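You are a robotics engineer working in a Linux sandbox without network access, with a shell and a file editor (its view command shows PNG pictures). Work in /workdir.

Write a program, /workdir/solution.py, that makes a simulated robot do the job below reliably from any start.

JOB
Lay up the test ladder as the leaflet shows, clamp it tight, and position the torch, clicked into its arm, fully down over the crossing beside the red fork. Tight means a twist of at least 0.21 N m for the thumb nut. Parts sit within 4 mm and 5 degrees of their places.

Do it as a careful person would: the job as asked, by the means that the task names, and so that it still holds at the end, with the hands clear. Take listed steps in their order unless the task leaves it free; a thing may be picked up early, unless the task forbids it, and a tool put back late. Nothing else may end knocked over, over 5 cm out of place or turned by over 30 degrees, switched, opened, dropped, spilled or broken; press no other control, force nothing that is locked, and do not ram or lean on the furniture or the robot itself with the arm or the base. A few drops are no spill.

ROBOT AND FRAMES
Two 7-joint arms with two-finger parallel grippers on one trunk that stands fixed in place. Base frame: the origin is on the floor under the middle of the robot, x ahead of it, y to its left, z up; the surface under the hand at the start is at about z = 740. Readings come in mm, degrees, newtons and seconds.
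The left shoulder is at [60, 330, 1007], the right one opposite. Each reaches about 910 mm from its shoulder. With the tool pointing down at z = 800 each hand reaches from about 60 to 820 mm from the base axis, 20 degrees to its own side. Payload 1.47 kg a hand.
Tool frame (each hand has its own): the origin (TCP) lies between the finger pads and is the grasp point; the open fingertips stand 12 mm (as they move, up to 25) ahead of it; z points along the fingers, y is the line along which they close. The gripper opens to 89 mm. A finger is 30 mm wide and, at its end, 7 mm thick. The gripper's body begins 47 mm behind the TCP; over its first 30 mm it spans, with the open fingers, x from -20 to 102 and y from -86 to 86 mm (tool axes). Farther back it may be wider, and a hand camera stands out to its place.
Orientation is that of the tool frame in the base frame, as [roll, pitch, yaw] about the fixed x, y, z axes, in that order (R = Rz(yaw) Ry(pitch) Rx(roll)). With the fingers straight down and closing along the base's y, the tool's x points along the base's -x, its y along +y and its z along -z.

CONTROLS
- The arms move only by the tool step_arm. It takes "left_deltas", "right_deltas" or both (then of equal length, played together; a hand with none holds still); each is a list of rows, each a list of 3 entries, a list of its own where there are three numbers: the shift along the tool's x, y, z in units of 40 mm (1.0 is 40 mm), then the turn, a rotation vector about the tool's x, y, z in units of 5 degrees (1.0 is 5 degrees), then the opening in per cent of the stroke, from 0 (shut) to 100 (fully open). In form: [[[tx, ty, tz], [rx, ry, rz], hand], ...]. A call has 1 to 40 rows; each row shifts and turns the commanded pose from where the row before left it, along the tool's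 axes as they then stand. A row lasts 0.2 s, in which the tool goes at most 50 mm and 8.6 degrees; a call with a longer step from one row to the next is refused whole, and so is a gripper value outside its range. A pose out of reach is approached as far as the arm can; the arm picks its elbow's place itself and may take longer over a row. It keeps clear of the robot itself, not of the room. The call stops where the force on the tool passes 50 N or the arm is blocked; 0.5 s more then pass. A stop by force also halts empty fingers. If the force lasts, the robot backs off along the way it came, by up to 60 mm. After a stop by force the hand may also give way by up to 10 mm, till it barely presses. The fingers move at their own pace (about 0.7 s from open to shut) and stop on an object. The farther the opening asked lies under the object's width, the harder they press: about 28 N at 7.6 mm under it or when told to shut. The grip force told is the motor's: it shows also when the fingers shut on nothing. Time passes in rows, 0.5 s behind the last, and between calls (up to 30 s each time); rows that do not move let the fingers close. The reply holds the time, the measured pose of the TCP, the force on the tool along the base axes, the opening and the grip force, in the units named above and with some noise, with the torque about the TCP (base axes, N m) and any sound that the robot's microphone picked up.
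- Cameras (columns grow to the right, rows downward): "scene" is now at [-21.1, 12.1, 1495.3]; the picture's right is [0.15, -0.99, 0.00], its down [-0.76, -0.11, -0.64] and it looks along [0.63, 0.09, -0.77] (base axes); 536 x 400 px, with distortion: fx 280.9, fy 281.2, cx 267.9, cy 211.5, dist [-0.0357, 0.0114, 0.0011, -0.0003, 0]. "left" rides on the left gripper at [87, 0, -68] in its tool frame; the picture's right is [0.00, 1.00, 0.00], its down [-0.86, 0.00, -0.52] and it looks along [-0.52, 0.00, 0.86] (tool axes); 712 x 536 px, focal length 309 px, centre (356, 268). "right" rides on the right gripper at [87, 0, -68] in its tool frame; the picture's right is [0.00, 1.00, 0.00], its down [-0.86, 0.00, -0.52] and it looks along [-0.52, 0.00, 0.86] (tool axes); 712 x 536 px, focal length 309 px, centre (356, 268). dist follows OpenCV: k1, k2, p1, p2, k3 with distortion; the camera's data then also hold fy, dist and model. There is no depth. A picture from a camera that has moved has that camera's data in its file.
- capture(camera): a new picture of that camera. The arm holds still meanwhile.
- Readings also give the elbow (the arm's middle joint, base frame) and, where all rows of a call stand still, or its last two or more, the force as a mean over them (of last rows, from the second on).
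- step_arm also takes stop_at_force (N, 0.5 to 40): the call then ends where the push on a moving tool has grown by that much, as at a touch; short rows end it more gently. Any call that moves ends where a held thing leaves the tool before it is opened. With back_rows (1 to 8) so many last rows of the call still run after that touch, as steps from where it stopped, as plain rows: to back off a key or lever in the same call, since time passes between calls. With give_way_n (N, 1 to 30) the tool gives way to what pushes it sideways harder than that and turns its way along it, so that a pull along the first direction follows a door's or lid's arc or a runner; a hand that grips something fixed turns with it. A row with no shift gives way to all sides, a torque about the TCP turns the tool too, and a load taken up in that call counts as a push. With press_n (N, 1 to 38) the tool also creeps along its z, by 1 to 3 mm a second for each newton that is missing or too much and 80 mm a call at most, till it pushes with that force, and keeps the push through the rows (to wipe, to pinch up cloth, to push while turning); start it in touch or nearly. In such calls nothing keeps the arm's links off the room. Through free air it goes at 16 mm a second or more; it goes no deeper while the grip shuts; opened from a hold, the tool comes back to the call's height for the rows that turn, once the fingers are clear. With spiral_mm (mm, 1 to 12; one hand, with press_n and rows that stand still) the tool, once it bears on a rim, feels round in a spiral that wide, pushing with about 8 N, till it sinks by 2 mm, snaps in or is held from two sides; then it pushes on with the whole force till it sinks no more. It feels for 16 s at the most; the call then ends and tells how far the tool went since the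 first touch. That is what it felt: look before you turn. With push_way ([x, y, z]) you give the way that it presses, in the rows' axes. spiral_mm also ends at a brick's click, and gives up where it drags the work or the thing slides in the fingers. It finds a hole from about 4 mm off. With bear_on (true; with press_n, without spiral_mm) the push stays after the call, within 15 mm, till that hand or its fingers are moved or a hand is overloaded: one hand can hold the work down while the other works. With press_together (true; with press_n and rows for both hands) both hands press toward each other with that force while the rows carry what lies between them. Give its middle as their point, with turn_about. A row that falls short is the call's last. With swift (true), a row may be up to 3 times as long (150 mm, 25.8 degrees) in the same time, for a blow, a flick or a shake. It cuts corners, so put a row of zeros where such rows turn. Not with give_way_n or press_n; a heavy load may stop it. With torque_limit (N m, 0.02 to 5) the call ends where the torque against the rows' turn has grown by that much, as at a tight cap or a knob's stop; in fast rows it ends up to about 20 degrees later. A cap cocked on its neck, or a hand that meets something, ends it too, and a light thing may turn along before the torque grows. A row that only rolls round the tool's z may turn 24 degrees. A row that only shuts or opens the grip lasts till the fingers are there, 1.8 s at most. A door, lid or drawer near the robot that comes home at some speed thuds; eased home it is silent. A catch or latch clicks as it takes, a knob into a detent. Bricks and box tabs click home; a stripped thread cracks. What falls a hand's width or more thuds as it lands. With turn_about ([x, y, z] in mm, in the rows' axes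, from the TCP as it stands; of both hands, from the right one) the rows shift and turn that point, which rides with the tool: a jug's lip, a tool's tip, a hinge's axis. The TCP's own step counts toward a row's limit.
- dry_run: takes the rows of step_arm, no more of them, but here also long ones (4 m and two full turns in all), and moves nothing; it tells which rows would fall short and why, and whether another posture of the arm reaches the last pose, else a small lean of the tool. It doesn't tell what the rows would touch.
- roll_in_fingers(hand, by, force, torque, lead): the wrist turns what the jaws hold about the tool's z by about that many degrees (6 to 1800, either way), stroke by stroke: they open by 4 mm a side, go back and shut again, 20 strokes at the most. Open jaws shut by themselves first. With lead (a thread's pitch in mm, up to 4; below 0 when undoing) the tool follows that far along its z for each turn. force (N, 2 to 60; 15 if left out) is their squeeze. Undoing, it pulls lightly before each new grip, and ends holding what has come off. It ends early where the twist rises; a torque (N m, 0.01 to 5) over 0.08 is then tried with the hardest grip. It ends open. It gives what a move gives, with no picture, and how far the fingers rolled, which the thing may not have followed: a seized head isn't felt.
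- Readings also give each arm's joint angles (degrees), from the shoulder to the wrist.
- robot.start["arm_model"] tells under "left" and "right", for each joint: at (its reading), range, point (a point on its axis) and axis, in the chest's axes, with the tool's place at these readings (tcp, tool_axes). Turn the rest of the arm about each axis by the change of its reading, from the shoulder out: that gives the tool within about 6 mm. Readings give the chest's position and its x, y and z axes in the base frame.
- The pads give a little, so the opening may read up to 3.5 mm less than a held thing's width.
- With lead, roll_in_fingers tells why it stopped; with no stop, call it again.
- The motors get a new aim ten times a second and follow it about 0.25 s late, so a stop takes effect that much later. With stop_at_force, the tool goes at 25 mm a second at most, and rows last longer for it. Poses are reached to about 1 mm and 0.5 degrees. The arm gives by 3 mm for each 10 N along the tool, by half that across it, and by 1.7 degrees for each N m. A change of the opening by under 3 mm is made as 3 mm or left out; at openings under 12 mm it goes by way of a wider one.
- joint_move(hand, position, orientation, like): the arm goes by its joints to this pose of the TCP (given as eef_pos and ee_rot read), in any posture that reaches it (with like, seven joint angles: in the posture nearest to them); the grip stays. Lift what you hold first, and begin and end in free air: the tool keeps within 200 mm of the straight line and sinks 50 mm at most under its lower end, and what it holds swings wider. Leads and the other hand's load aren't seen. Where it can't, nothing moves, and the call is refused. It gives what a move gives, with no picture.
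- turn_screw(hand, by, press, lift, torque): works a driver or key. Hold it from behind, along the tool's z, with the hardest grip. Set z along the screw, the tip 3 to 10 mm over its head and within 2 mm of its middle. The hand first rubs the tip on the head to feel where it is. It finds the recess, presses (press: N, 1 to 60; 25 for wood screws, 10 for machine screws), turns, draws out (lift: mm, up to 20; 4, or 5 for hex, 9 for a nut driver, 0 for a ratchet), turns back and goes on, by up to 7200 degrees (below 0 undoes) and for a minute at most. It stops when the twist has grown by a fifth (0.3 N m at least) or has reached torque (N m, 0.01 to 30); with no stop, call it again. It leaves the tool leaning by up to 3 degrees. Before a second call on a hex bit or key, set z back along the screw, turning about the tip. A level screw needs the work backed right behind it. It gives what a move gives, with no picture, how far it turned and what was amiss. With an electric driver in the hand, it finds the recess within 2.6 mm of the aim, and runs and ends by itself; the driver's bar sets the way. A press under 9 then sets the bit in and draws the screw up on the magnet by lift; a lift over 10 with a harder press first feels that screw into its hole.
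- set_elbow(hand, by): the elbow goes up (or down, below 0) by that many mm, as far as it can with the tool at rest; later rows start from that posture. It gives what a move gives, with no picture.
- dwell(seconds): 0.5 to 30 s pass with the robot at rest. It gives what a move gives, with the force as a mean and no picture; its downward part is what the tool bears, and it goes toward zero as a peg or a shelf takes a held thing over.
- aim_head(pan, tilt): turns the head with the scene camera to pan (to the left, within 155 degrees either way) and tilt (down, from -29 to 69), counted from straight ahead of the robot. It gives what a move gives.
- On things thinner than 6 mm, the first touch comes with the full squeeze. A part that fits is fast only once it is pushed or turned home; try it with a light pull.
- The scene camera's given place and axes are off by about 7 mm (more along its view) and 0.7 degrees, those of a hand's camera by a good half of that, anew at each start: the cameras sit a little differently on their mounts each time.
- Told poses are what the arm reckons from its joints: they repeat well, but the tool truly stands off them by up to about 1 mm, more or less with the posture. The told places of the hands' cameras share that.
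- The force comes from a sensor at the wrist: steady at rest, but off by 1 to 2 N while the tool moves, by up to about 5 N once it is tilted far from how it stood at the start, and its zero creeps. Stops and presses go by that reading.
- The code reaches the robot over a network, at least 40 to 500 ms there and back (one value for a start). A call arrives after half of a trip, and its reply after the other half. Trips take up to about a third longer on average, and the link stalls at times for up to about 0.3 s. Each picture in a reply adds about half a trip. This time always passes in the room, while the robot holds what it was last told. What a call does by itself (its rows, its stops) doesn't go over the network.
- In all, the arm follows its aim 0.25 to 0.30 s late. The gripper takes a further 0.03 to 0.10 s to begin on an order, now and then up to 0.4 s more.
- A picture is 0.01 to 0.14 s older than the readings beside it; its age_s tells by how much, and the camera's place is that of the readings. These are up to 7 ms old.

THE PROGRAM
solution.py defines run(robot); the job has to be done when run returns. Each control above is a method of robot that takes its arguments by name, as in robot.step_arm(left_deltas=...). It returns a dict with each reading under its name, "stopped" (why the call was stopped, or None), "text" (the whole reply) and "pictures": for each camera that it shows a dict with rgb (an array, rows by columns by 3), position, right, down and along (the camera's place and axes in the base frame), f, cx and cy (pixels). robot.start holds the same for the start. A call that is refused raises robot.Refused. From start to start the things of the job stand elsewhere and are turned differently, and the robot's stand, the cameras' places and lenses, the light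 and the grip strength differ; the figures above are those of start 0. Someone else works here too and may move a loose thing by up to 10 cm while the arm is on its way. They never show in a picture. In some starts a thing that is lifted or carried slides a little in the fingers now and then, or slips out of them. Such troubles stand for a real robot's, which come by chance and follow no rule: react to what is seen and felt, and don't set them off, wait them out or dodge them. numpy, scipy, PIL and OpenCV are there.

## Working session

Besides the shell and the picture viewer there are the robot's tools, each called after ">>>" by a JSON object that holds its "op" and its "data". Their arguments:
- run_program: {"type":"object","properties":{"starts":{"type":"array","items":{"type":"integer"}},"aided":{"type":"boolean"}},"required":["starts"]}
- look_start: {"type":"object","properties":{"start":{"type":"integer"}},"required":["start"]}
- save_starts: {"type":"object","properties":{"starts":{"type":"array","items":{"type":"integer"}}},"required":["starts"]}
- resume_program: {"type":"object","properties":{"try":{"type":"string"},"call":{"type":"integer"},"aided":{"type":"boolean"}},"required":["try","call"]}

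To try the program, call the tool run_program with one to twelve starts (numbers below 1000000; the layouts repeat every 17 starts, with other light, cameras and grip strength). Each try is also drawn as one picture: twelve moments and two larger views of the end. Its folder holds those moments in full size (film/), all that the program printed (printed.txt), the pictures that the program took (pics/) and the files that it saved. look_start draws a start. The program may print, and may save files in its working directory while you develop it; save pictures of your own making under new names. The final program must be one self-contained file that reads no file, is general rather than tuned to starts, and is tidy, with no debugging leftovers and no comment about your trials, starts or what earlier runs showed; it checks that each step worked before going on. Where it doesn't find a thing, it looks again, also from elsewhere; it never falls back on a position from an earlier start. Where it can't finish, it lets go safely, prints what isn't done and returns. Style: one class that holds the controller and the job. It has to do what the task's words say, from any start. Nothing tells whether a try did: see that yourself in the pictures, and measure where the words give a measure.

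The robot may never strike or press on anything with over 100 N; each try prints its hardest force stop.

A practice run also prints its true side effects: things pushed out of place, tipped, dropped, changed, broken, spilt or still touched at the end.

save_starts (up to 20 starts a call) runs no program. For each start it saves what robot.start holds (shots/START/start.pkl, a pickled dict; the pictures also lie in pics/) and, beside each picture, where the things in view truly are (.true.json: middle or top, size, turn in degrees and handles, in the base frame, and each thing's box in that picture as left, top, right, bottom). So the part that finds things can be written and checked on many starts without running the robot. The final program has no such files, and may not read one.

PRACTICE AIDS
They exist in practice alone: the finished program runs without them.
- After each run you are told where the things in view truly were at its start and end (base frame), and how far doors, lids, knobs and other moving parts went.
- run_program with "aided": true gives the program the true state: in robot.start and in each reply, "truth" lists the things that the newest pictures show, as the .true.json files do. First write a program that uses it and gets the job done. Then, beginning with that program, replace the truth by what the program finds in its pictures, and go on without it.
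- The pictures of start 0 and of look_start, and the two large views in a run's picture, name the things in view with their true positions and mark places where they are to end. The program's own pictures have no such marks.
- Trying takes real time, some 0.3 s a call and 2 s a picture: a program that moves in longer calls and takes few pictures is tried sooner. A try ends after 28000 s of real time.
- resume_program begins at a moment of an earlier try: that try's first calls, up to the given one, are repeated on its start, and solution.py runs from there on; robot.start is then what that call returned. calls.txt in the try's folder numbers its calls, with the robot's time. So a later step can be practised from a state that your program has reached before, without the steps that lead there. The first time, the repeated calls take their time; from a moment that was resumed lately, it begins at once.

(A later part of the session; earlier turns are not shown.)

```bash
cd /workdir; cat src/a1_head.py src/a2_kinds.py src/a3_grips.py
```

```text
"""Lay up the test ladder in its jig, clamp it, and set the torch over the marked crossing.

Lengths are in mm, angles in degrees, poses are 4x4 matrices. Unless a name says otherwise they
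are in the jig frame: its origin lies under the middle of the two outer pin holes, x points from
the inner forks to the outer ones, and z is the height over the floor.

The hand cameras are first calibrated on the jig. Parts are found by colour and measured by fitting
their outlines to several pictures; grasps and paths are chosen against a solid model of the bench.
"""
from itertools import chain, islice, product, zip_longest
from types import SimpleNamespace as Record

import cv2
import numpy as np
from scipy.optimize import differential_evolution, least_squares
from scipy.spatial import cKDTree
from scipy.spatial.transform import Rotation

X, Y, Z = np.eye(3)
HANDS = ("left", "right")
STROKE = 88.9
CAMERA, CAMERA_AXES = np.array([87.0, 0.0, -68.0]), np.array([[0, 1, 0], [-0.86, 0, -0.52], [-0.52, 0, 0.86]])
BENCH, PLATE = 740.0, 760.0
BENCH_X, BENCH_Y = (-209.0, 430.0), (-700.0, 690.0)
FENCE = 800.0
ARC_CENTRE = -471.2
FORK_ANGLES = (16.5, 11.0, 5.5, 0.0, -5.5, -11.0, -16.5)
RED_FORK = -11.0
MAST = np.array([60.0, -260.0])
HOLDER = np.array([140.5, -149.5])
RING_WIDTH, RING_UP, TORCH_UP, CARRIAGE_TRAVEL = 38.0, 903.0, 901.0, 40.0
THREAD_PITCH, THREAD_LENGTH, NUT_TORQUE = 1.25, 7.5, 0.3
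TOLERANCE = 4.0
MOST_STEPS, MOST_SETBACKS = 150, 25
GREEN, GREY, BLUE, RED, DARK, STEEL, OTHER = range(7)
USUAL_SHADES = {GREEN: (4.8, -0.28, -0.2), GREY: (5.13, -0.13, -0.11)}
CELL, HOVER = 4.0, 45.0
NEIGHBOURS = np.array([[(0, 0), (6, 0), (-6, 0), (0, 6), (0, -6)]])


# ---------------------------------------------------------------- poses and solids

def unit(vectors):
    return vectors / np.maximum(np.linalg.norm(vectors, axis=-1, keepdims=True), 1e-9)


def dot(first, second):
    return np.sum(first * second, axis=-1)


def ramp(values, zero, one):
    return np.clip((values - zero) / (one - zero), 0, 1)


def angle_between(first, second):
    return np.degrees(np.arccos(np.clip(dot(unit(first), unit(second)), -1, 1)))


def shift(x, y, z):
    pose = np.eye(4)
    pose[:3, 3] = x, y, z
    return pose


def turn(axis, angle=1.0):
    pose = np.eye(4)
    pose[:3, :3] = Rotation.from_rotvec(np.asarray(axis, float) * angle, degrees=True).as_matrix()
    return pose


def swing(first, second):
    """The smallest turn that takes one direction to another."""
    across = np.cross(first, second)
    if np.linalg.norm(across) < 1e-6:
        across = np.cross(first, [0.6, 0.64, 0.48])
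    return turn(unit(across), angle_between(first, second))


def turn_vector(pose):
    return Rotation.from_matrix(pose[..., :3, :3]).as_rotvec(degrees=True)


def apply(pose, points):
    return points @ pose[:3, :3].T + pose[:3, 3]


def on_arc(angle, radius, height):
    """The frame at this place on the jig's arcs, with x pointing outward."""
    return shift(ARC_CENTRE, 0, height) @ turn(Z, angle) @ shift(radius, 0, 0)


def taper(first, second, tint=OTHER):
    """The solid between two level rectangles, each given as (xs, ys, z)."""
    corners = [(x, y, z) for xs, ys, z in (first, second) for x in xs for y in ys]
    normals = unit(np.array([X, Y, Z, Y + Z, Y - Z]))
    return Record(corners=np.array(corners, float), normals=normals, tint=tint)


def block(xs, ys, zs, tint=OTHER):
    return taper((xs, ys, zs[0]), (xs, ys, zs[1]), tint)


def rod(radius, zs, tint=OTHER):
    """A cylinder about the z axis, or a cone if two radii are given."""
    angles = np.linspace(0, 2 * np.pi, 24, endpoint=False)
    corners = [(r * np.cos(a), r * np.sin(a), z) for r, z in zip(np.broadcast_to(radius, 2), zs) for a in angles]
    return Record(corners=np.array(corners), normals=unit(np.array([X, Y, Z, X + Y, X - Y])), tint=tint)


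def placed(pose, solids):
    return [Record(corners=apply(pose, s.corners), normals=s.normals @ pose[:3, :3].T, tint=s.tint) for s in solids]


def bent(radius, half_angle, count, make):
    """Solids along an arc that passes the origin along z and bulges toward x."""
    step = 2 * half_angle / count
    half = radius * np.tan(np.radians(step / 2))
    return [solid for k in range(count) for solid in
            placed(along_arc(radius, step * (k + 0.5) - half_angle), [make((-half, half))])]


def along_arc(radius, angle):
    return shift(-radius, 0, 0) @ turn(Y, -angle) @ shift(radius, 0, 0)


def skin(solids, spacing):
    """Points all over these solids."""
    points = []
    for solid in solids:
        if len(solid.corners) == 8:
            grid = solid.corners.reshape(2, 2, 2, 3)
        else:
            grid = solid.corners.reshape(2, -1, 3)[:, ::3]
        for axis in range(3 if grid.ndim == 4 else 1):
            first, last = np.take(grid, 0, axis), np.take(grid, 1, axis)
            count = int(np.ceil(np.linalg.norm(last - first, axis=-1).max() / spacing)) + 1
            grid = np.linspace(first, last, count, axis=axis)
        outer = np.ones(grid.shape[:-1], bool)
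        if grid.ndim == 4:
            outer[1:-1, 1:-1, 1:-1] = False
        points.append(grid[outer])
    return np.concatenate(points)


def bundle(solids):
    """Solids as arrays: each is the space between five pairs of planes."""
    spans = [solid.corners @ solid.normals.T for solid in solids]
    return Record(normals=np.array([solid.normals for solid in solids]),
                  near=np.array([span.min(0) for span in spans]), far=np.array([span.max(0) for span in spans]),
                  low=np.array([solid.corners.min(0) for solid in solids]),
                  high=np.array([solid.corners.max(0) for solid in solids]))


def clearance(points, world, enough=15.0):
    """The least distance from these points to the bundled solids, as far as it is under `enough`."""
    close = np.flatnonzero(np.all((world.low < points.max(0) + enough) & (world.high > points.min(0) - enough), 1))
    if not len(close):
        return enough
    points = points[points[:, 2] < world.high[close, 2].max() + enough]
    pairs = np.ones((len(points), len(close)), bool)
    for axis in range(3):
        pairs &= points[:, axis, None] > world.low[close, axis] - enough
        pairs &= points[:, axis, None] < world.high[close, axis] + enough
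    point, solid = np.nonzero(pairs)
    solid = close[solid]
    along = np.einsum("ij,ikj->ik", points[point], world.normals[solid])
    return np.maximum(along - world.far[solid], world.near[solid] - along).max(1).min(initial=enough)


def hit_depths(origin, rays, solid):
    """How far along each ray the solid begins; infinite for a miss."""
    spans, rates = solid.normals @ (solid.corners - origin).T, solid.normals @ rays.T
    rates[np.abs(rates) < 1e-9] = 1e-9
    first, second = spans.min(1, keepdims=True) / rates, spans.max(1, keepdims=True) / rates
    enter, leave = np.minimum(first, second).max(0), np.maximum(first, second).min(0)
    return np.where((enter < leave) & (enter > 0), enter, np.inf)


# ---------------------------------------------------------------- what things look like

def fingertip(gap):
    """How far the fingertips stand ahead of the TCP."""
    return np.sqrt(55.0 ** 2 - (gap / 2 - 9) ** 2) - 29.6


def finger_solids(gap):
    tip, inner = fingertip(gap), gap / 2
    return [solid for side in (0, 180) for solid in placed(turn(Z, side), [
        block((-15, 15), (inner, inner + 7), (tip - 7.5, tip)),
        block((-15, 15), (inner, inner + 13.7), (tip - 41, tip - 7.5))])]


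def linkage_solids(gap):
    tip, inner = fingertip(gap), gap / 2
    knee_y, knee_z = 56 + 0.39 * gap, tip - 61 - 0.25 * gap
    return [solid for side in (0, 180) for solid in placed(turn(Z, side), [
        taper(((-15, 15), (inner + 2, inner + 17), tip - 40), ((-15, 15), (inner + 2, knee_y), knee_z)),
        taper(((-10, 10), (40, knee_y), knee_z), ((-10, 10), (40, 58), -92))])]


HAND_BODY = [taper(((-25, 25), (-58, 58), -44), ((-42, 42), (-54, 54), -150)),
             block((-43, 43), (-58, 58), (-190, -150)), block((-60, -30), (-22, 22), (-122, -78)),
             block((72, 118), (-21, 21), (-103, -58)), block((35, 80), (-9, 9), (-132, -82))]
PLATE_SOLID = block((-139.3, 91), (-210, 210), (BENCH, PLATE), GREY)
RAIL_SOLID = block((120.5, 161), (-179.5, 205.3), (BENCH, 757.7), BLUE)
HOLES = [on_arc(angle, radius, PLATE) for angle in (13.75, -13.75) for radius in (485, 425)]
STUDS = [on_arc(angle, 455, 0) for angle in (21, -21)]


def ground_height(xs, ys):
    heights = np.full(np.shape(xs), BENCH)
    for solid in (PLATE_SOLID, RAIL_SOLID):
        low, high = solid.corners.min(0), solid.corners.max(0)
        heights = np.where((xs > low[0]) & (xs < high[0]) & (ys > low[1]) & (ys < high[1]), high[2], heights)
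    return heights


def fixture_solids():
    """Everything on the bench that stays where it is."""
    solids = [block(BENCH_X, BENCH_Y, (BENCH - 40, BENCH), GREEN), PLATE_SOLID, RAIL_SOLID,
              block((15, 105), (-310, -210), (BENCH, PLATE), GREY),
              block((-139, -119), (-94, 96), (BENCH, PLATE + 0.1), DARK)]
    for angle, (radius, flip) in product(FORK_ANGLES, ((522, 0), (388, 180))):
        tint = RED if (angle, radius) == (RED_FORK, 522) else DARK
        solids += placed(on_arc(angle, radius, PLATE) @ turn(Z, flip), [
            block((0, 12), (5, 10.5), (0, 26), tint), block((0, 12), (-10.5, -5), (0, 26), tint),
            block((12, 17.5), (-10.5, 10.5), (0, 26), tint)])
    for side in (1, -1):
        for radius in (513.2, 396.8):
            solids += placed(on_arc(13.75 * side, radius, PLATE), [block((-5.2, 5.2), (-7, 7), (0, 14), DARK)])
        for radius in (500, 410):
            solids += placed(on_arc(20.2 * side, radius, PLATE), [block((-8, 8), (0, 10 * side), (0, 14), DARK)])
        for x in (77, -125):
            solids += placed(shift(x, 196 * side, PLATE), [rod(9, (0, 7), STEEL)])
    for stud in STUDS:
        solids += placed(stud, [rod(10, (PLATE, 782), DARK), rod(4, (782, 805), STEEL)])
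    for y in (-15, -71):
        solids += placed(shift(140, y, 0), [rod(3, (758, 768), STEEL)])
    solids += placed(shift(*HOLDER, 0), [rod(17, (756, 840), DARK)])
    solids += [block((x - 8, x + 8), (224, 425), (BENCH, 752), DARK) for x in (-132.5, -2.5, 127.5)]
    solids += [block((-184, 86), (y - 8, y + 8), (BENCH, 752), DARK) for y in (-367.5, -447.5)]
    return solids + placed(shift(*MAST, 0), [rod(35, (PLATE, 766), DARK), rod(26, (766, 787), RED)])


def ring_pose(angle, slide, sunk=0.0):
    """The top of the torch ring: the mast is swung clockwise, the boom drawn out and the carriage lowered by this much."""
    return shift(*MAST, 0) @ turn(Z, -angle) @ shift(-103 - slide, -38, RING_UP - sunk)


def stand_setting(point):
    """The angle and slide that bring the ring over a point."""
    x, y = point[:2] - MAST
    reach = np.sqrt(x * x + y * y - 38 ** 2)
    return np.array([np.degrees(np.arctan2(y, -x) + np.arctan2(38, reach)), reach - 103])


def stand_solids(angle, slide, sunk=0.0):
    """The mast with its carriage, boom and ring."""
    solids = [block((-14, 14), (-14, 14), (787, 946), STEEL), block((-18, 18), (-18, 18), (820, 828), DARK),
              block((-17, 17), (-17, 17), (946, 951), DARK)]
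    solids += placed(shift(0, -38, -sunk), [block((-20, 20), (-15, 57), (868, 914), RED), rod(11, (914, 950), DARK)])
    solids += placed(shift(-slide, -38, -sunk), [block((-86, 126), (-10, 10), (881, 901), STEEL),
                                                 block((126, 132), (-13, 13), (878, 904), DARK)])
    solids += placed(shift(-103 - slide, -38, -sunk), [rod(RING_WIDTH / 2, (879, 903), DARK)])
    return placed(shift(*MAST, 0) @ turn(Z, -angle), solids)


def leaflet_solids(pose, half_width=210):
    """The leaflet on its stand, from the middle of its lower edge."""
    return placed(pose @ turn(Y, 30), [block((0, 60), (-half_width, half_width), (-10, 305))])


def first_of(findings):
    return next(filter(None, findings), None)


def other_hand(hand):
    return HANDS[hand == "left"]


LOOKING_TURNS = [(turn(Z, toward) @ turn(Y, lean) @ turn(Z, yaw - toward) @ turn(Y, 180))[:3, :3]
                 for lean, toward in [(0, 0), *product((18, 36), range(0, 360, 45))] for yaw in range(0, 360, 20)]
SEARCH_PLACES = ((330, -330, 0), (560, -100, 35), (100, -560, -35))
SURVEY_PLACES = ((-150, 0, 750), (-30, 400, 750), (170, 330, 750), (170, 80, 750), (170, -170, 750), (160, -370, 750),
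                 (-90, -380, 750), (*HOLDER, 905))
HOME_SETTING, SPARE_SETTINGS = np.array([1.0, 4.0]), np.array([(2.0, 90.0), (45.0, 50.0), (85.0, 50.0)])
LADDER_PLACES = ((-35, 95, 775), (-35, -95, 775))
FURTHER_PLACES = [(x, y, 750) for y in (90, -70, 250, -240, 410, -400, 570, -560) for x in (-120, 30, 200)]


# ---------------------------------------------------------------- the loose parts

LYING = turn(X, 90)


def make_kind(name, colour, solids, half, shown=None, bend=1e5, sunk=-np.inf, grain=2.5, **traits):
    """A kind of part. Its z axis runs along it, `half` each way, and `shown` are the solids that have its colour.

    What is below `sunk` may stand in a hole.
    """
    points = skin(solids, 4)
    return Record(name=name, colour=colour, solids=solids, half=half, shown=shown or solids, bend=bend, grain=grain,
                  points=points, body=points[points[:, 2] > sunk], **traits)


def along(kind, distance):
    return along_arc(kind.bend, np.degrees(distance / kind.bend))


def spine(kind, distances):
    angles = np.asarray(distances) / kind.bend
    return kind.bend * np.column_stack([np.cos(angles) - 1, 0 * angles, np.sin(angles)])


def make_bar(name, colour, radius):
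    return make_kind(name, colour, bent(radius, 20, 10, lambda zs: rod(7, zs)), radius * np.radians(20), bend=radius,
                     grain=5, headings=range(0, 360, 3))


def tipped(angle, height, count):
    """Poses over the origin, with the axis this far from upright toward all sides."""
    return [shift(0, 0, height) @ turn(Z, 360 * k / count) @ turn(Y, angle) for k in range(count)]


PIN = make_kind("pin", "brass", [rod((4, 5), (-23, -20)), rod(5, (-20, -7)), rod(7, (-7, 15)), rod((7, 4), (15, 23))], 23,
                sunk=-6, grain=2,
                likely=tipped(0, 23, 1) + tipped(0, 7, 1) + tipped(90, 7, 8) + tipped(49, 18, 6) + tipped(180, 23, 1))
NUT = make_kind("nut", "brass", [rod(8.5, (-8.5, -3.5)), rod(14.2, (-3.5, 8.5))], 8.5,
                likely=tipped(0, 8.5, 1) + tipped(180, 8.5, 1) + tipped(50, 13, 5) + tipped(90, 14, 6) + tipped(130, 13, 5))
RUNG = make_kind("rung", "silver", [rod(4, (-77.5, 77.5))], 77.5, grain=2, headings=range(0, 180, 3))
LONG_BAR, SHORT_BAR = make_bar("long bar", "rust", 500), make_bar("short bar", "dark", 410)
STRAP = make_kind("strap", "blue", bent(455, 21, 10, lambda zs: block((-11.5, 11.5), (-5, 5), zs)) + [
    solid for angle in (21, -21) for solid in placed(along_arc(455, angle) @ turn(X, 90), [rod(11.5, (-5, 5))])],
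    178, bend=455, grain=4, headings=range(0, 360, 3))
TORCH_GRIP = [rod(14.5, (6, 63)), rod((14.5, 11), (63, 68)), rod(7, (68, 75.5))]
TORCH = make_kind("torch", "red", [rod(1, (-75.5, -65)), rod((8.5, 10), (-65, -58)), rod(10, (-58, 2)), rod(16.5, (2, 6)),
                                   *TORCH_GRIP], 75.5, TORCH_GRIP, sunk=5, headings=range(0, 360, 10))
RING = make_kind("ring", "black", [rod(RING_WIDTH / 2, (-24, 0))], 12)
LEAFLET = make_kind("leaflet", "plate", placed(turn(Y, 30), [block((-2, 60), (-228, 228), (0, 305))]), 0,
                    placed(turn(Y, 30), [block((0, 1), (y, y + 140), (0, 90)) for y in (-210, -70, 70)]), grain=6)
STOCK = ((TORCH, 1), (STRAP, 1), (LONG_BAR, 1), (SHORT_BAR, 1), (RUNG, 7), (NUT, 2), (PIN, 4))
IN_HOLDER = shift(*HOLDER, 836.5)


def style(side, leans, depths, places, rolls=(0,), edges=(0,)):
    """Grips that come from one side of a part: 0 is its top end, 90 across it. The first value in each list is the best.

    They lean away from that side, overreach the point held by a depth, hold that point at a place along the part,
    are rolled about the part, and have it toward an edge of the fingers.
    """
    for lean, depth, place, roll, edge, flip in product(leans, depths, places, rolls, edges, (0, 180)):
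        sine, cosine = abs(np.sin(np.radians(lean))), np.cos(np.radians(lean))
        inset = min(15.0, depth / (2 * sine + 1e-6)) + edge
        behind = (depth - inset * sine) / cosine
        if abs(15 - inset) < 13.4 and behind > 1.2:
            yield Record(turn=turn(Z, roll) @ turn(Y, 180 + side + lean), flip=turn(Z, flip), place=place,
                         across=np.copysign(1, lean) * (15 - inset), behind=behind,
                         cost=0.15 * abs(lean) + 2 * max(0, depths[0] - depth) + 0.2 * abs(place - places[0])
                         + 0.8 * abs(roll - rolls[0]) + 0.8 * abs(edge))


def equip(kind, width, gaps, lift, drops, symmetries, rests, *styles, leeway=2.5):
    """Give a kind of part what is needed to handle it.

    It is `width` wide between the fingers, which come at it open by one of `gaps`. It is free of any seat after
    a rise of `lift`, and may be let go one of `drops` over its own; it has entered that if it
    bears within `leeway` over its goal. `rests` are the ways it can be set down.
    """
    grips, body = list(chain(*styles)), bundle(HAND_BODY)
    tools = np.array([along(kind, grip.place) @ grip.turn @ shift(grip.across, 0, grip.behind - fingertip(width)) @ grip.flip
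                      for grip in grips])
    fitting = [clearance(apply(np.linalg.inv(tool), kind.points), body) > 5 for tool in tools]
    vars(kind).update(width=width, gaps=gaps, lift=lift, drops=drops, symmetries=np.array(symmetries), rests=rests, leeway=leeway,
                      grips=tools[fitting], grip_costs=np.array([grip.cost for grip in grips])[fitting])


def both_ways(*values):
    return [0, *values, *(-value for value in values)]


def flat_rests(height, count):
    return [shift(0, 0, height) @ turn(Z, 30 * k) @ LYING for k in range(count)]


SPINS = [turn(Z, angle) for angle in (*range(0, 360, 15), 5, -5, 10, -10)]
FLIPS = [np.eye(4), turn(X, 180)]
equip(PIN, 14, (26, 20), 20, (0, 4, 7), SPINS, tipped(0, 23, 1) + tipped(90, 7, 8),
      style(0, (0, 12, 24, 36, 48), (10, 5.5), (7,), edges=both_ways(8)),
      style(90, (0, -14, -28, -36, -45, -54, -62, 20, 36, 54), (6.8, 4.5), (5, 9, 1)))
equip(NUT, 28.8, (42, 35), 16, (0,), SPINS, tipped(0, 8.5, 1) + tipped(90, 15.5, 8),
      style(0, (0, 8, 16, 26), (6, 3.5), (2.5,), edges=both_ways(9)), style(0, (36, 45, 54, 62), (10.5, 6), (2.5,), edges=both_ways(3.5)),
      style(180, (0, 20, 36, 48, 56, 62), (8,), (0,), edges=(0, 2, 3.5)), style(90, both_ways(12, 25), (8, 4), (2.5,), edges=both_ways(9)))
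equip(RUNG, 8, (22, 15), 16, (0, 3, 6), [flip @ spin for flip in FLIPS for spin in SPINS], flat_rests(4, 6),
      style(90, (0, 15, 28, 40), (7, 3.8, 2.3), both_ways(20, 40, 58)))
for bar in (LONG_BAR, SHORT_BAR):
    equip(bar, 14.5, (28, 20), 34, (0, 3), FLIPS, flat_rests(7, 12),
          style(90, both_ways(12, 24), (6, 4, 2.5), both_ways(24, 48), [90 + roll for roll in both_ways(9, 17, 25)]))
equip(STRAP, 23, (36, 30), 27, (0, 3, 6), FLIPS, flat_rests(5, 12), style(90, both_ways(12, 24), (4.5, 2.5), both_ways(24, 48), (90,)))
equip(TORCH, 28.5, (44, 37), 86, (0,), SPINS, tipped(92, 14.5, 12),
      style(0, (0, 10, 20, 30), (16,), (46,)), style(90, (0, -20, -36, -45, -54, 20), (12,), (28, 42)), leeway=12)

CROSSING = on_arc(RED_FORK, 500, 0)[:3, 3]
LAYERS = ((PIN, [hole @ shift(0, 0, 7) for hole in HOLES]),
          (LONG_BAR, [on_arc(0, 500, 767) @ LYING]), (SHORT_BAR, [on_arc(0, 410, 767) @ LYING]),
          (RUNG, [on_arc(angle, 455, 778) @ turn(Z, 90) @ LYING for angle in FORK_ANGLES]),
          (STRAP, [on_arc(0, 455, 787) @ LYING]), (NUT, [stud @ shift(0, 0, 800.5) for stud in STUDS]))


def raised(height, pose):
    return shift(0, 0, height) @ pose


def squared(kind, pose):
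    """The same place of a round part, spun so that its x axis is as upright as it can be."""
    if kind.bend < 1e5:
        return pose
    return pose @ turn(Z, np.degrees(np.arctan2(pose[2, 1], pose[2, 0])))


def misplacement(kind, pose, goal):
    """How far the ends and the middle of a part lie from where they would be at the goal."""
    points = spine(kind, np.array([-1, 0, 1]) * max(kind.half, 23))
    return min(np.linalg.norm(apply(pose, points) - apply(goal @ flip, points), axis=1).max()
               for flip in FLIPS[:1 if kind.colour in ("brass", "red") else 2])


def seat_near(kind, pose, within):
    """The seat in which a part at this pose lies, and its exact place there: a nut may be higher up on its stud."""
    for other, seats in LAYERS:
        for seat in seats if other is kind else ():
            place = raised(np.clip(pose[2, 3] - seat[2, 3], 0, THREAD_LENGTH * (kind is NUT)), seat)
            if misplacement(kind, pose, place) < within:
                return seat, place
    return None, None


def tidy_poses(kind, pose):
    """Poses near this one in which such a part rests squarely, each with the ways in which it may still be adjusted."""
    x, y = pose[:2, 3]
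    place = seat_near(kind, pose, 7)[1]
    if place is not None:
        return [(place, (1.5, 1.5, 1.5, 0.1, 0.1, 0.1))]
    sideways, level = (9, 9, 0.1, 0.1, 0.1, 0.1), (9, 0.1, 9, 0.1, 9, 0.1)
    if kind.colour == "brass":
        return [(shift(x, y, ground_height(x, y)) @ rest, sideways) for rest in kind.likely[:2]]
    if kind is TORCH:
        upright = IN_HOLDER if pose[2, 3] < 850 else shift(*pose[:3, 3])
        return [(upright, (3, 3, 3, 0.1, 0.1, 0.1))] if misplacement(kind, pose, upright) < 20 else []
    flat = turn(Z, np.degrees(np.arctan2(pose[0, 2], -pose[1, 2]))) @ LYING
    poses = [shift(x, y, height + kind.rests[0][2, 3]) @ flat @ roll for height in (BENCH, 752) for roll in (np.eye(4), turn(Z, 180))]
    return [(tidy, level) for tidy in poses[::2 if kind is RUNG else 1] if misplacement(kind, pose, tidy) < 5]


def in_ring(torch):
    return torch.pose[2, 2] > 0.98 and torch.pose[2, 3] > TORCH_UP - CARRIAGE_TRAVEL - 8


def over_ladder(points):
    """Whether any of these points lies where the ladder is built."""
    radii, angles = np.hypot(points[:, 0] - ARC_CENTRE, points[:, 1]), np.arctan2(points[:, 1], points[:, 0] - ARC_CENTRE)
    return bool(np.any((radii > 374) & (radii < 536) & (np.abs(angles) < np.radians(24.5))))
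```

```bash
cd /workdir; cat src/b1_view.py src/b2_colour.py
```

```text
# ---------------------------------------------------------------- pictures

def make_view(picture):
    told = np.eye(4)
    told[:3] = np.column_stack([picture[key] for key in ("right", "down", "along", "position")])
    rgb = np.asarray(picture["rgb"])
    lens = np.array([[picture["f"], 0, picture["cx"]], [0, picture.get("fy", picture["f"]), picture["cy"]], [0, 0, 1]])
    if picture.get("dist") is not None:
        rgb = cv2.undistort(rgb, lens, np.asarray(picture["dist"], float))
    return Record(rgb=rgb, told=told, pose=told, focal=np.diag(lens)[:2], centre=lens[:2, 2] - 0.5, maps={})


def project(view, points):
    """Pixels and depths of points."""
    local = (points - view.pose[:3, 3]) @ view.pose[:3, :3]
    return local[..., :2] / np.maximum(local[..., 2:], 1.0) * view.focal + view.centre, local[..., 2]


def rays_through(view, pixels):
    """Rays of depth one."""
    flat = (pixels - view.centre) / view.focal
    return np.concatenate([flat, np.ones_like(flat[..., :1])], -1) @ view.pose[:3, :3].T


def at_height(view, pixels, height):
    rays = rays_through(view, pixels)
    return view.pose[:3, 3] + rays * ((height - view.pose[2, 3]) / np.minimum(rays[..., 2], -1e-3))[..., None]


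def sample(image, pixels, outside=0, blend=True):
    """The image's values at a two-dimensional array of pixels."""
    return cv2.remap(image, np.clip(pixels, -9e3, 9e3).astype(np.float32), None,
                     cv2.INTER_LINEAR if blend else cv2.INTER_NEAREST, borderValue=[outside] * 4)


def render(view, solids):
    """Depth and tint of the solids in this view, at half its size."""
    height, width = view.rgb.shape[0] // 2, view.rgb.shape[1] // 2
    rays = rays_through(view, np.dstack(np.meshgrid(np.arange(width), np.arange(height))) * 2 + 0.5)
    depth, tint = np.full((height, width), 5e3, np.float32), np.full((height, width), OTHER, np.uint8)
    for solid in solids:
        pixels, depths = project(view, solid.corners)
        left, top = np.clip(pixels.min(0) / 2 - 1, 0, (width, height)).astype(int)
        right, bottom = np.clip(pixels.max(0) / 2 + 2, 0, (width, height)).astype(int)
        if depths.min() < 1 < depths.max():
            left, top, right, bottom = 0, 0, width, height
        window = np.s_[top:bottom, left:right]
        if depths.max() > 1 and depth[window].size:
            hits = hit_depths(view.pose[:3, 3], rays[window].reshape(-1, 3), solid).reshape(depth[window].shape)
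            tint[window][hits < depth[window]] = solid.tint
            depth[window] = np.minimum(depth[window], hits)
    return depth, tint


def hide_behind(view, solids):
    """Note in a view what these solids hide."""
    depth, tint = render(view, solids)
    view.tint = np.where(depth < view.depth + 5, tint, view.tint)
    view.depth = np.minimum(view.depth, cv2.erode(depth, np.ones((3, 3))))


def shades(rgb):
    """Brightness, redness and blueness on a logarithmic scale; the last two are measured against green."""
    red, green, blue = cv2.split(np.log(rgb.astype(np.float32) + 6))
    return green, red - green, blue - green


def outline(view, solids, spacing):
    """Points on the silhouette of convex solids, and the silhouette's outward normals there."""
    points, normals, hulls = [np.zeros((0, 3))], [np.zeros((0, 2))], []
    for solid in solids:
        pixels, depths = project(view, solid.corners)
        if depths.min() < 15:
            continue
        first = cv2.convexHull(pixels.astype(np.float32), returnPoints=False).ravel()
        second = np.roll(first, -1)
        sides = pixels[second] - pixels[first]
        lengths = np.maximum(np.linalg.norm(sides, axis=1), 1e-6)
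        outward = sides[:, ::-1] * (1, -1) / lengths[:, None]
        ends = np.cumsum(lengths)
        marks = np.arange(spacing / 2, ends[-1], spacing)
        side = np.searchsorted(ends, marks)
        back = ((ends[side] - marks) / lengths[side])[:, None]
        points.append(solid.corners[second[side]] * (1 - back) + solid.corners[first[side]] * back)
        normals.append(outward[side])
        hulls.append((outward, dot(outward, pixels[first])))
    points, normals = np.concatenate(points), np.concatenate(normals)
    beyond = project(view, points)[0] + normals
    free = np.ones(len(points), bool)
    for outward, offsets in hulls:
        free &= (beyond @ outward.T - offsets).max(1) > 0.3
    return points[free], normals[free]


def find_edges(view, solids, colour, reach, spacing, slack=2.0):
    """Where the picture shows the unhidden silhouette of the solids, within `reach` pixels of its place."""
    like, mute = likeness(view, colour)
    points, normals = outline(view, solids, spacing)
    pixels, depths = project(view, points)
    if len(points):
        probes = pixels[:, None] + normals[:, None] * np.array([-1.0, 3.0])[:, None]
        open_to_view = sample(view.depth, probes / 2 - 0.25, blend=False).min(1) > depths - 4
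        open_to_view &= sample(mute, probes / 2 - 0.25, 1, blend=False)[:, 1] == 0
        points, normals, pixels = points[open_to_view], normals[open_to_view], pixels[open_to_view]
    if not len(points):
        nothing = np.zeros(0)
        return Record(points=points, normals=normals, pixels=pixels, offsets=nothing, strength=nothing,
                      borne=nothing, due=nothing)
    steps = np.arange(-reach - 4, reach + 5)
    profiles = sample(like, pixels[:, None] + normals[:, None] * steps[:, None]).astype(np.float32) / 255
    kernel = np.array([[0.5, 1, 1, 0, -1, -1, -0.5]], np.float32) / 2.5
    drops = cv2.filter2D(profiles, -1, kernel)[:, 3:-3]
    best = 1 + np.argmax(drops[:, 1:-1] * (1 - 0.35 * (steps[4:-4] / reach) ** 2), 1)
    before, peak, after = (drops[np.arange(len(best)), best + k] for k in (-1, 0, 1))
    offsets = best - reach - 1 + np.clip((after - before) / np.maximum(4 * peak - 2 * before - 2 * after, 1e-3), -1, 1)
    strength = ramp(peak, 0.15, 0.6)
    in_shadow = (colour in ("dark", "black")) * ramp(profiles[:, reach + 1:reach + 8].min(1), 0.3, 0.7)
    return Record(points=points, normals=normals, pixels=pixels + normals * offsets[:, None], offsets=offsets,
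                  strength=strength, borne=strength * np.exp(-(offsets / slack) ** 2), due=1 - 0.75 * in_shadow)


def match_jig(view):
    """The jig's rough pose in the base frame by the colours of plate, rail and bench, and how well they match."""
    cell = 6.0
    xs, ys = np.arange(-100, 1200, cell), np.arange(-1100, 1100, cell)
    pixels = project(view, np.dstack([*np.meshgrid(xs, ys, indexing="ij"), np.full((len(xs), len(ys)), PLATE)]))[0]
    light, red, blue = shades(cv2.blur(view.rgb, (3, 3)))
    layers = np.dstack([0.3 * light, -(red + blue), 0.6 * (blue - red)])
    seen = sample(np.ones_like(light), pixels)[..., None]
    plan = sample(layers - np.median(layers, (0, 1)), pixels) * seen
    grid = np.dstack(np.meshgrid(*[np.arange(-45, 46) * cell] * 2, indexing="ij"))
    best = (-1.0, None)
    for yaw in range(-45, 46, 3):
        x, y = np.moveaxis(grid @ turn(Z, yaw)[:2, :2], 2, 0)
        pattern = np.zeros((*x.shape, 3), np.float32)
        pattern[:] = 0.0, 0.45, 0.05
        pattern[(x > -139) & (x < 91) & (abs(y) < 210)] = 0.12, 0.05, 0.0
        pattern[(x > 118) & (x < 160) & (y > -178) & (y < 202)] = -0.05, 0.15, 0.55
        known = (x > -185) & (x < 200) & (abs(y) < 235)
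        pattern = (pattern - pattern[known].mean(0)) * known[..., None]
        scores = cv2.matchTemplate(plan, pattern, cv2.TM_CCORR) / np.sum(pattern ** 2)
        row, column = np.unravel_index(scores.argmax(), scores.shape)
        if scores.max() > best[0]:
            best = float(scores.max()), shift(xs[row + 45], ys[column + 45], 0) @ turn(Z, yaw)
    return best


def colour_balance(view):
    """By how much this picture's shades differ from those of bench and plate in neutral light; None if unseen."""
    layers = np.dstack(shades(view.rgb[::2, ::2]))
    offsets = np.concatenate([layers[view.tint == tint] - usual for tint, usual in USUAL_SHADES.items()])
    return np.median(offsets, 0) if len(offsets) > 4000 else None


def colour_maps(view):
    """For each colour: how like it each pixel is, and the fixtures that cannot be told from it."""
    light, red, blue = (layer - float(offset) for layer, offset in zip(shades(view.rgb), view.balance))
    on_plate = cv2.resize(view.bare[1], light.shape[::-1], interpolation=cv2.INTER_NEAREST) == GREY
    warmth, square = red + 0.35 * blue, np.ones((3, 3))
    grey = ramp(red, -0.25, -0.15) * ramp(red, 0.14, 0.04) * ramp(blue, -0.65, -0.45) * ramp(blue, 0.15, 0.05)
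    relief = cv2.morphologyEx(cv2.GaussianBlur(light, (0, 0), 0.6), cv2.MORPH_GRADIENT, square)
    relief = cv2.erode(cv2.dilate(relief, square), square, iterations=2)
    ribbed = ramp(relief, 0.05, 0.13) * ramp(cv2.dilate(light, square, iterations=2), 4.8, 5.0)
    brass = ramp(0.2 * ramp(light, 5.2, 5.5) - blue, 0.3, 0.6) * ramp(warmth, 0.05, -0.06)
    shade = cv2.morphologyEx(light, cv2.MORPH_CLOSE, np.ones((29, 29))) - light
    return {"plate": (ramp(red + blue, -0.42, -0.14), (GREY, BLUE, RED, DARK, STEEL, OTHER)),
            "rail": (ramp(blue, -0.1, 0.3), (GREY, BLUE, RED, DARK, STEEL, OTHER)),
            "hole": (ramp(shade, 0.12, 0.55), (GREEN, BLUE, RED, DARK, STEEL, OTHER)),
            "brass": (brass, (OTHER,)),
            "rust": (ramp(red, -0.1, 0.18) * ramp(warmth, -0.12, 0) * ramp(red, 0.6, 0.45), (OTHER,)),
            "dark": (grey * np.where(on_plate, ramp(light, 4.9, 4.45), 1), (DARK, STEEL, OTHER)),
            "silver": (grey * np.where(on_plate, ribbed, 1), (DARK, STEEL, OTHER)),
            "blue": (ramp(blue, -0.03, 0.25), (BLUE, OTHER)),
            "red": (np.maximum(ramp(warmth, 0.15, 0.5), brass), (RED,)),
            "black": (ramp(light, 4.75, 4.35) * ramp(abs(blue + 0.1), 0.45, 0.3) * ramp(red, 0.3, 0.15), (DARK, OTHER))}


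def likeness(view, colour):
    """How like this colour each pixel is, and a half-size map of where known things make that meaningless."""
    if not view.maps:
        view.maps = {name: ((255 * like).astype(np.uint8), np.isin(np.arange(256), tints).astype(np.uint8))
                     for name, (like, tints) in colour_maps(view).items()}
    like, mute = view.maps[colour]
    return like, cv2.LUT(view.tint, mute)


def colour_at(view, colour, points):
    """How like the colour the view shows a two-dimensional array of points, and which of them it tells about."""
    like, mute = likeness(view, colour)
    pixels, depths = project(view, points)
    seen = (sample(view.depth, pixels / 2 - 0.25, blend=False) > depths - 8) & (depths > 30)
    return sample(like, pixels) / 255, seen & (sample(mute, pixels / 2 - 0.25, 1, blend=False) == 0)


def support(edge_sets):
    """The share of the expected outline that the pictures bear out; little is due where dark borders on shadow."""
    return sum(edges.borne.sum() for edges in edge_sets) / (5 + sum(edges.due.sum() for edges in edge_sets))


def slide(views, kind, pose, span=70):
    """Shift a long part along itself to where it covers most of its colour; also tells how well it is covered."""
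    half = int(kind.half)
    line = apply(pose, spine(kind, np.arange(-half - span, half + span + 1)))[None]
    likes, seen = np.array([colour_at(view, kind.colour, line) for view in views])[:, :, 0].transpose(1, 0, 2)
    gains, counts = (np.convolve(values.sum(0), np.ones(2 * half + 1), "valid") for values in ((likes - 0.5) * seen, seen))
    best = int(np.argmax(gains - 0.08 * np.abs(np.arange(-span, span + 1))))
    return pose @ along(kind, best - span), 0.5 + gains[best] / (counts[best] + 5)


def fit(views, kind, pose, reaches, spread=(15, 15, 15, 30, 30, 30)):
    """Move a part till its outline lies on the edges in the views, searching each of `reaches` (mm) in turn.

    `spread` tells how far it may shift along, and turn about, its own axes. Returns its pose and support.
    """
    moved, found = np.zeros(6), []
    for reach in reaches:
        solids, rows, offsets, weights, found = placed(pose, kind.shown), [], [], [], []
        for view in views:
            scale = view.focal[0] / max(project(view, pose[:3, 3])[1], 60.0)
            edges = find_edges(view, solids, kind.colour, int(np.clip(reach * scale, 3, 24)), kind.grain * scale,
                               max(2.0, 1.3 * scale))
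            local = (edges.points - view.pose[:3, 3]) @ view.pose[:3, :3]
            rates = np.column_stack([edges.normals, -dot(edges.normals, local[:, :2] / local[:, 2:])]) * view.focal[0] / local[:, 2:]
            rates = rates @ view.pose[:3, :3].T @ pose[:3, :3]
            rows.append(np.hstack([rates, np.radians(np.cross(apply(np.linalg.inv(pose), edges.points), rates))]))
            offsets.append(edges.offsets)
            weights.append(np.column_stack([edges.strength, np.full(len(rates), max(0.8, reach * scale / 3))]))
            found.append(edges)
        rows, offsets, (strength, slack) = np.concatenate(rows), np.concatenate(offsets), np.concatenate(weights).T
        step, stiffness = np.zeros(6), 4 / np.square(spread)
        for _ in range(3):
            trust = strength / (1 + ((rows @ step - offsets) / slack) ** 2) / slack ** 2
            step = np.linalg.solve(rows.T * trust @ rows + np.diag(stiffness), rows.T * trust @ offsets - stiffness * moved)
        pose, moved = pose @ shift(*step[:3]) @ turn(step[3:]), moved + step
    return pose, support(found)


def wrong_side_up(views, pose):
    """How much the faces that a nut shows speak against this pose: its top is plain, its underside has a collar."""
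    angles, radii = np.meshgrid(np.radians(np.arange(0, 360, 20)), np.arange(6.0, 12.1))
    votes = []
    for view in views:
        facing = dot(unit(view.pose[:3, 3] - pose[:3, 3]), pose[:3, 2])
        face = apply(pose, np.dstack([radii * np.cos(angles), radii * np.sin(angles), 0 * radii + (8.5 if facing > 0 else -5)]))
        like, seen = colour_at(view, "brass", face)
        if abs(facing) > 0.6 and np.mean(seen & (like > 0.5)) > 0.6:
            light = shades(sample(view.rgb, project(view, face)[0]))[0]
            steps = np.abs(light[2:] - light[:-2]).max(0)[(seen & (like > 0.5)).mean(0) > 0.7]
            rough = ramp(np.median(steps), 0.06, 0.14) if len(steps) else 0.5
            votes.append(rough if facing > 0 else 1 - rough)
    return np.mean(votes) if votes else 0.3


def best_views(views, point, count=3):
    """Those views that see the point from near by and from different sides."""
    seeing, chosen = [], []
    for view in views:
        pixel, depth = project(view, point)
        if depth > 40 and sample(view.depth, pixel[None, None] / 2 + NEIGHBOURS, blend=False).mean() > depth - 25:
            seeing.append((depth, view))
    while seeing and len(chosen) < count:
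        rays = [point - view.pose[:3, 3] for view in chosen]
        costs = [depth + 4 * max([0] + [35 - angle_between(ray, point - view.pose[:3, 3]) for ray in rays]) for depth, view in seeing]
        chosen.append(seeing.pop(int(np.argmin(costs)))[1])
    return chosen


def ground_plan(lift):
    """Points of a level grid over the bench, this high over bench, plate and rail."""
    xs, ys = np.meshgrid(np.arange(BENCH_X[0] - 15, 340, CELL), np.arange(-660, 660, CELL), indexing="ij")
    return np.dstack([xs, ys, ground_height(xs, ys) + lift])


def colour_plan(views, colour, ground):
    """How like the colour the views show each point of the ground plan; steep, near views count most."""
    total, weight = np.zeros((2, *ground.shape[:2]), np.float32)
    for view in views:
        like, seen = colour_at(view, colour, ground)
        distances = np.linalg.norm(ground - view.pose[:3, 3], axis=-1)
        share = seen * ((view.pose[2, 3] - ground[..., 2]) / distances) ** 6 * (250 / distances) ** 2
        total += share * like
        weight += share
    return total / (weight + 0.02)


def footprint_peaks(plan, kind, count):
    """Cells and headings at which the part, lying flat, covers most of its colour and stands out from what is beside it."""
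    flat = apply(LYING, np.concatenate([skin([solid], 2) for solid in kind.shown]))[:, :2]
    half = int(np.abs(flat).max() / CELL) + 5
    best, headings = np.zeros_like(plan), np.zeros_like(plan)
    for heading in kind.headings:
        cells = np.round(flat @ turn(Z, heading)[:2, :2].T / CELL).astype(int) + half
        inside = np.zeros((2 * half + 1,) * 2, np.float32)
        inside[cells[:, 0], cells[:, 1]] = 1
        beside = cv2.dilate(inside, np.ones((5, 5))) - cv2.dilate(inside, np.ones((3, 3)))
        scores = cv2.filter2D(plan, -1, inside / inside.sum() - 0.7 * beside / beside.sum(), borderType=cv2.BORDER_CONSTANT)
        headings[scores > best], best = heading, np.maximum(best, scores)
    peaks = np.argwhere((best == cv2.dilate(best, np.ones((5, 5)))) & (best > 0.12))
    return [(tuple(cell), headings[tuple(cell)]) for cell in sorted(peaks, key=lambda cell: -best[tuple(cell)])[:count]]


def blob_peaks(plan, count):
    smooth = cv2.GaussianBlur(plan, (0, 0), 1.5) - 0.8 * cv2.GaussianBlur(plan, (0, 0), 6)
    peaks = np.argwhere((smooth == cv2.dilate(smooth, np.ones((7, 7)))) & (smooth > 0.07))
    return [tuple(cell) for cell in sorted(peaks, key=lambda cell: -smooth[tuple(cell)])[:count]]


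def overlap(first, second):
    """The share of the first part that lies where the second is."""
    gaps = cKDTree(apply(second.pose, second.kind.points)).query(apply(first.pose, first.kind.points[::3]), distance_upper_bound=5)[0]
    return np.mean(gaps < 5)
```

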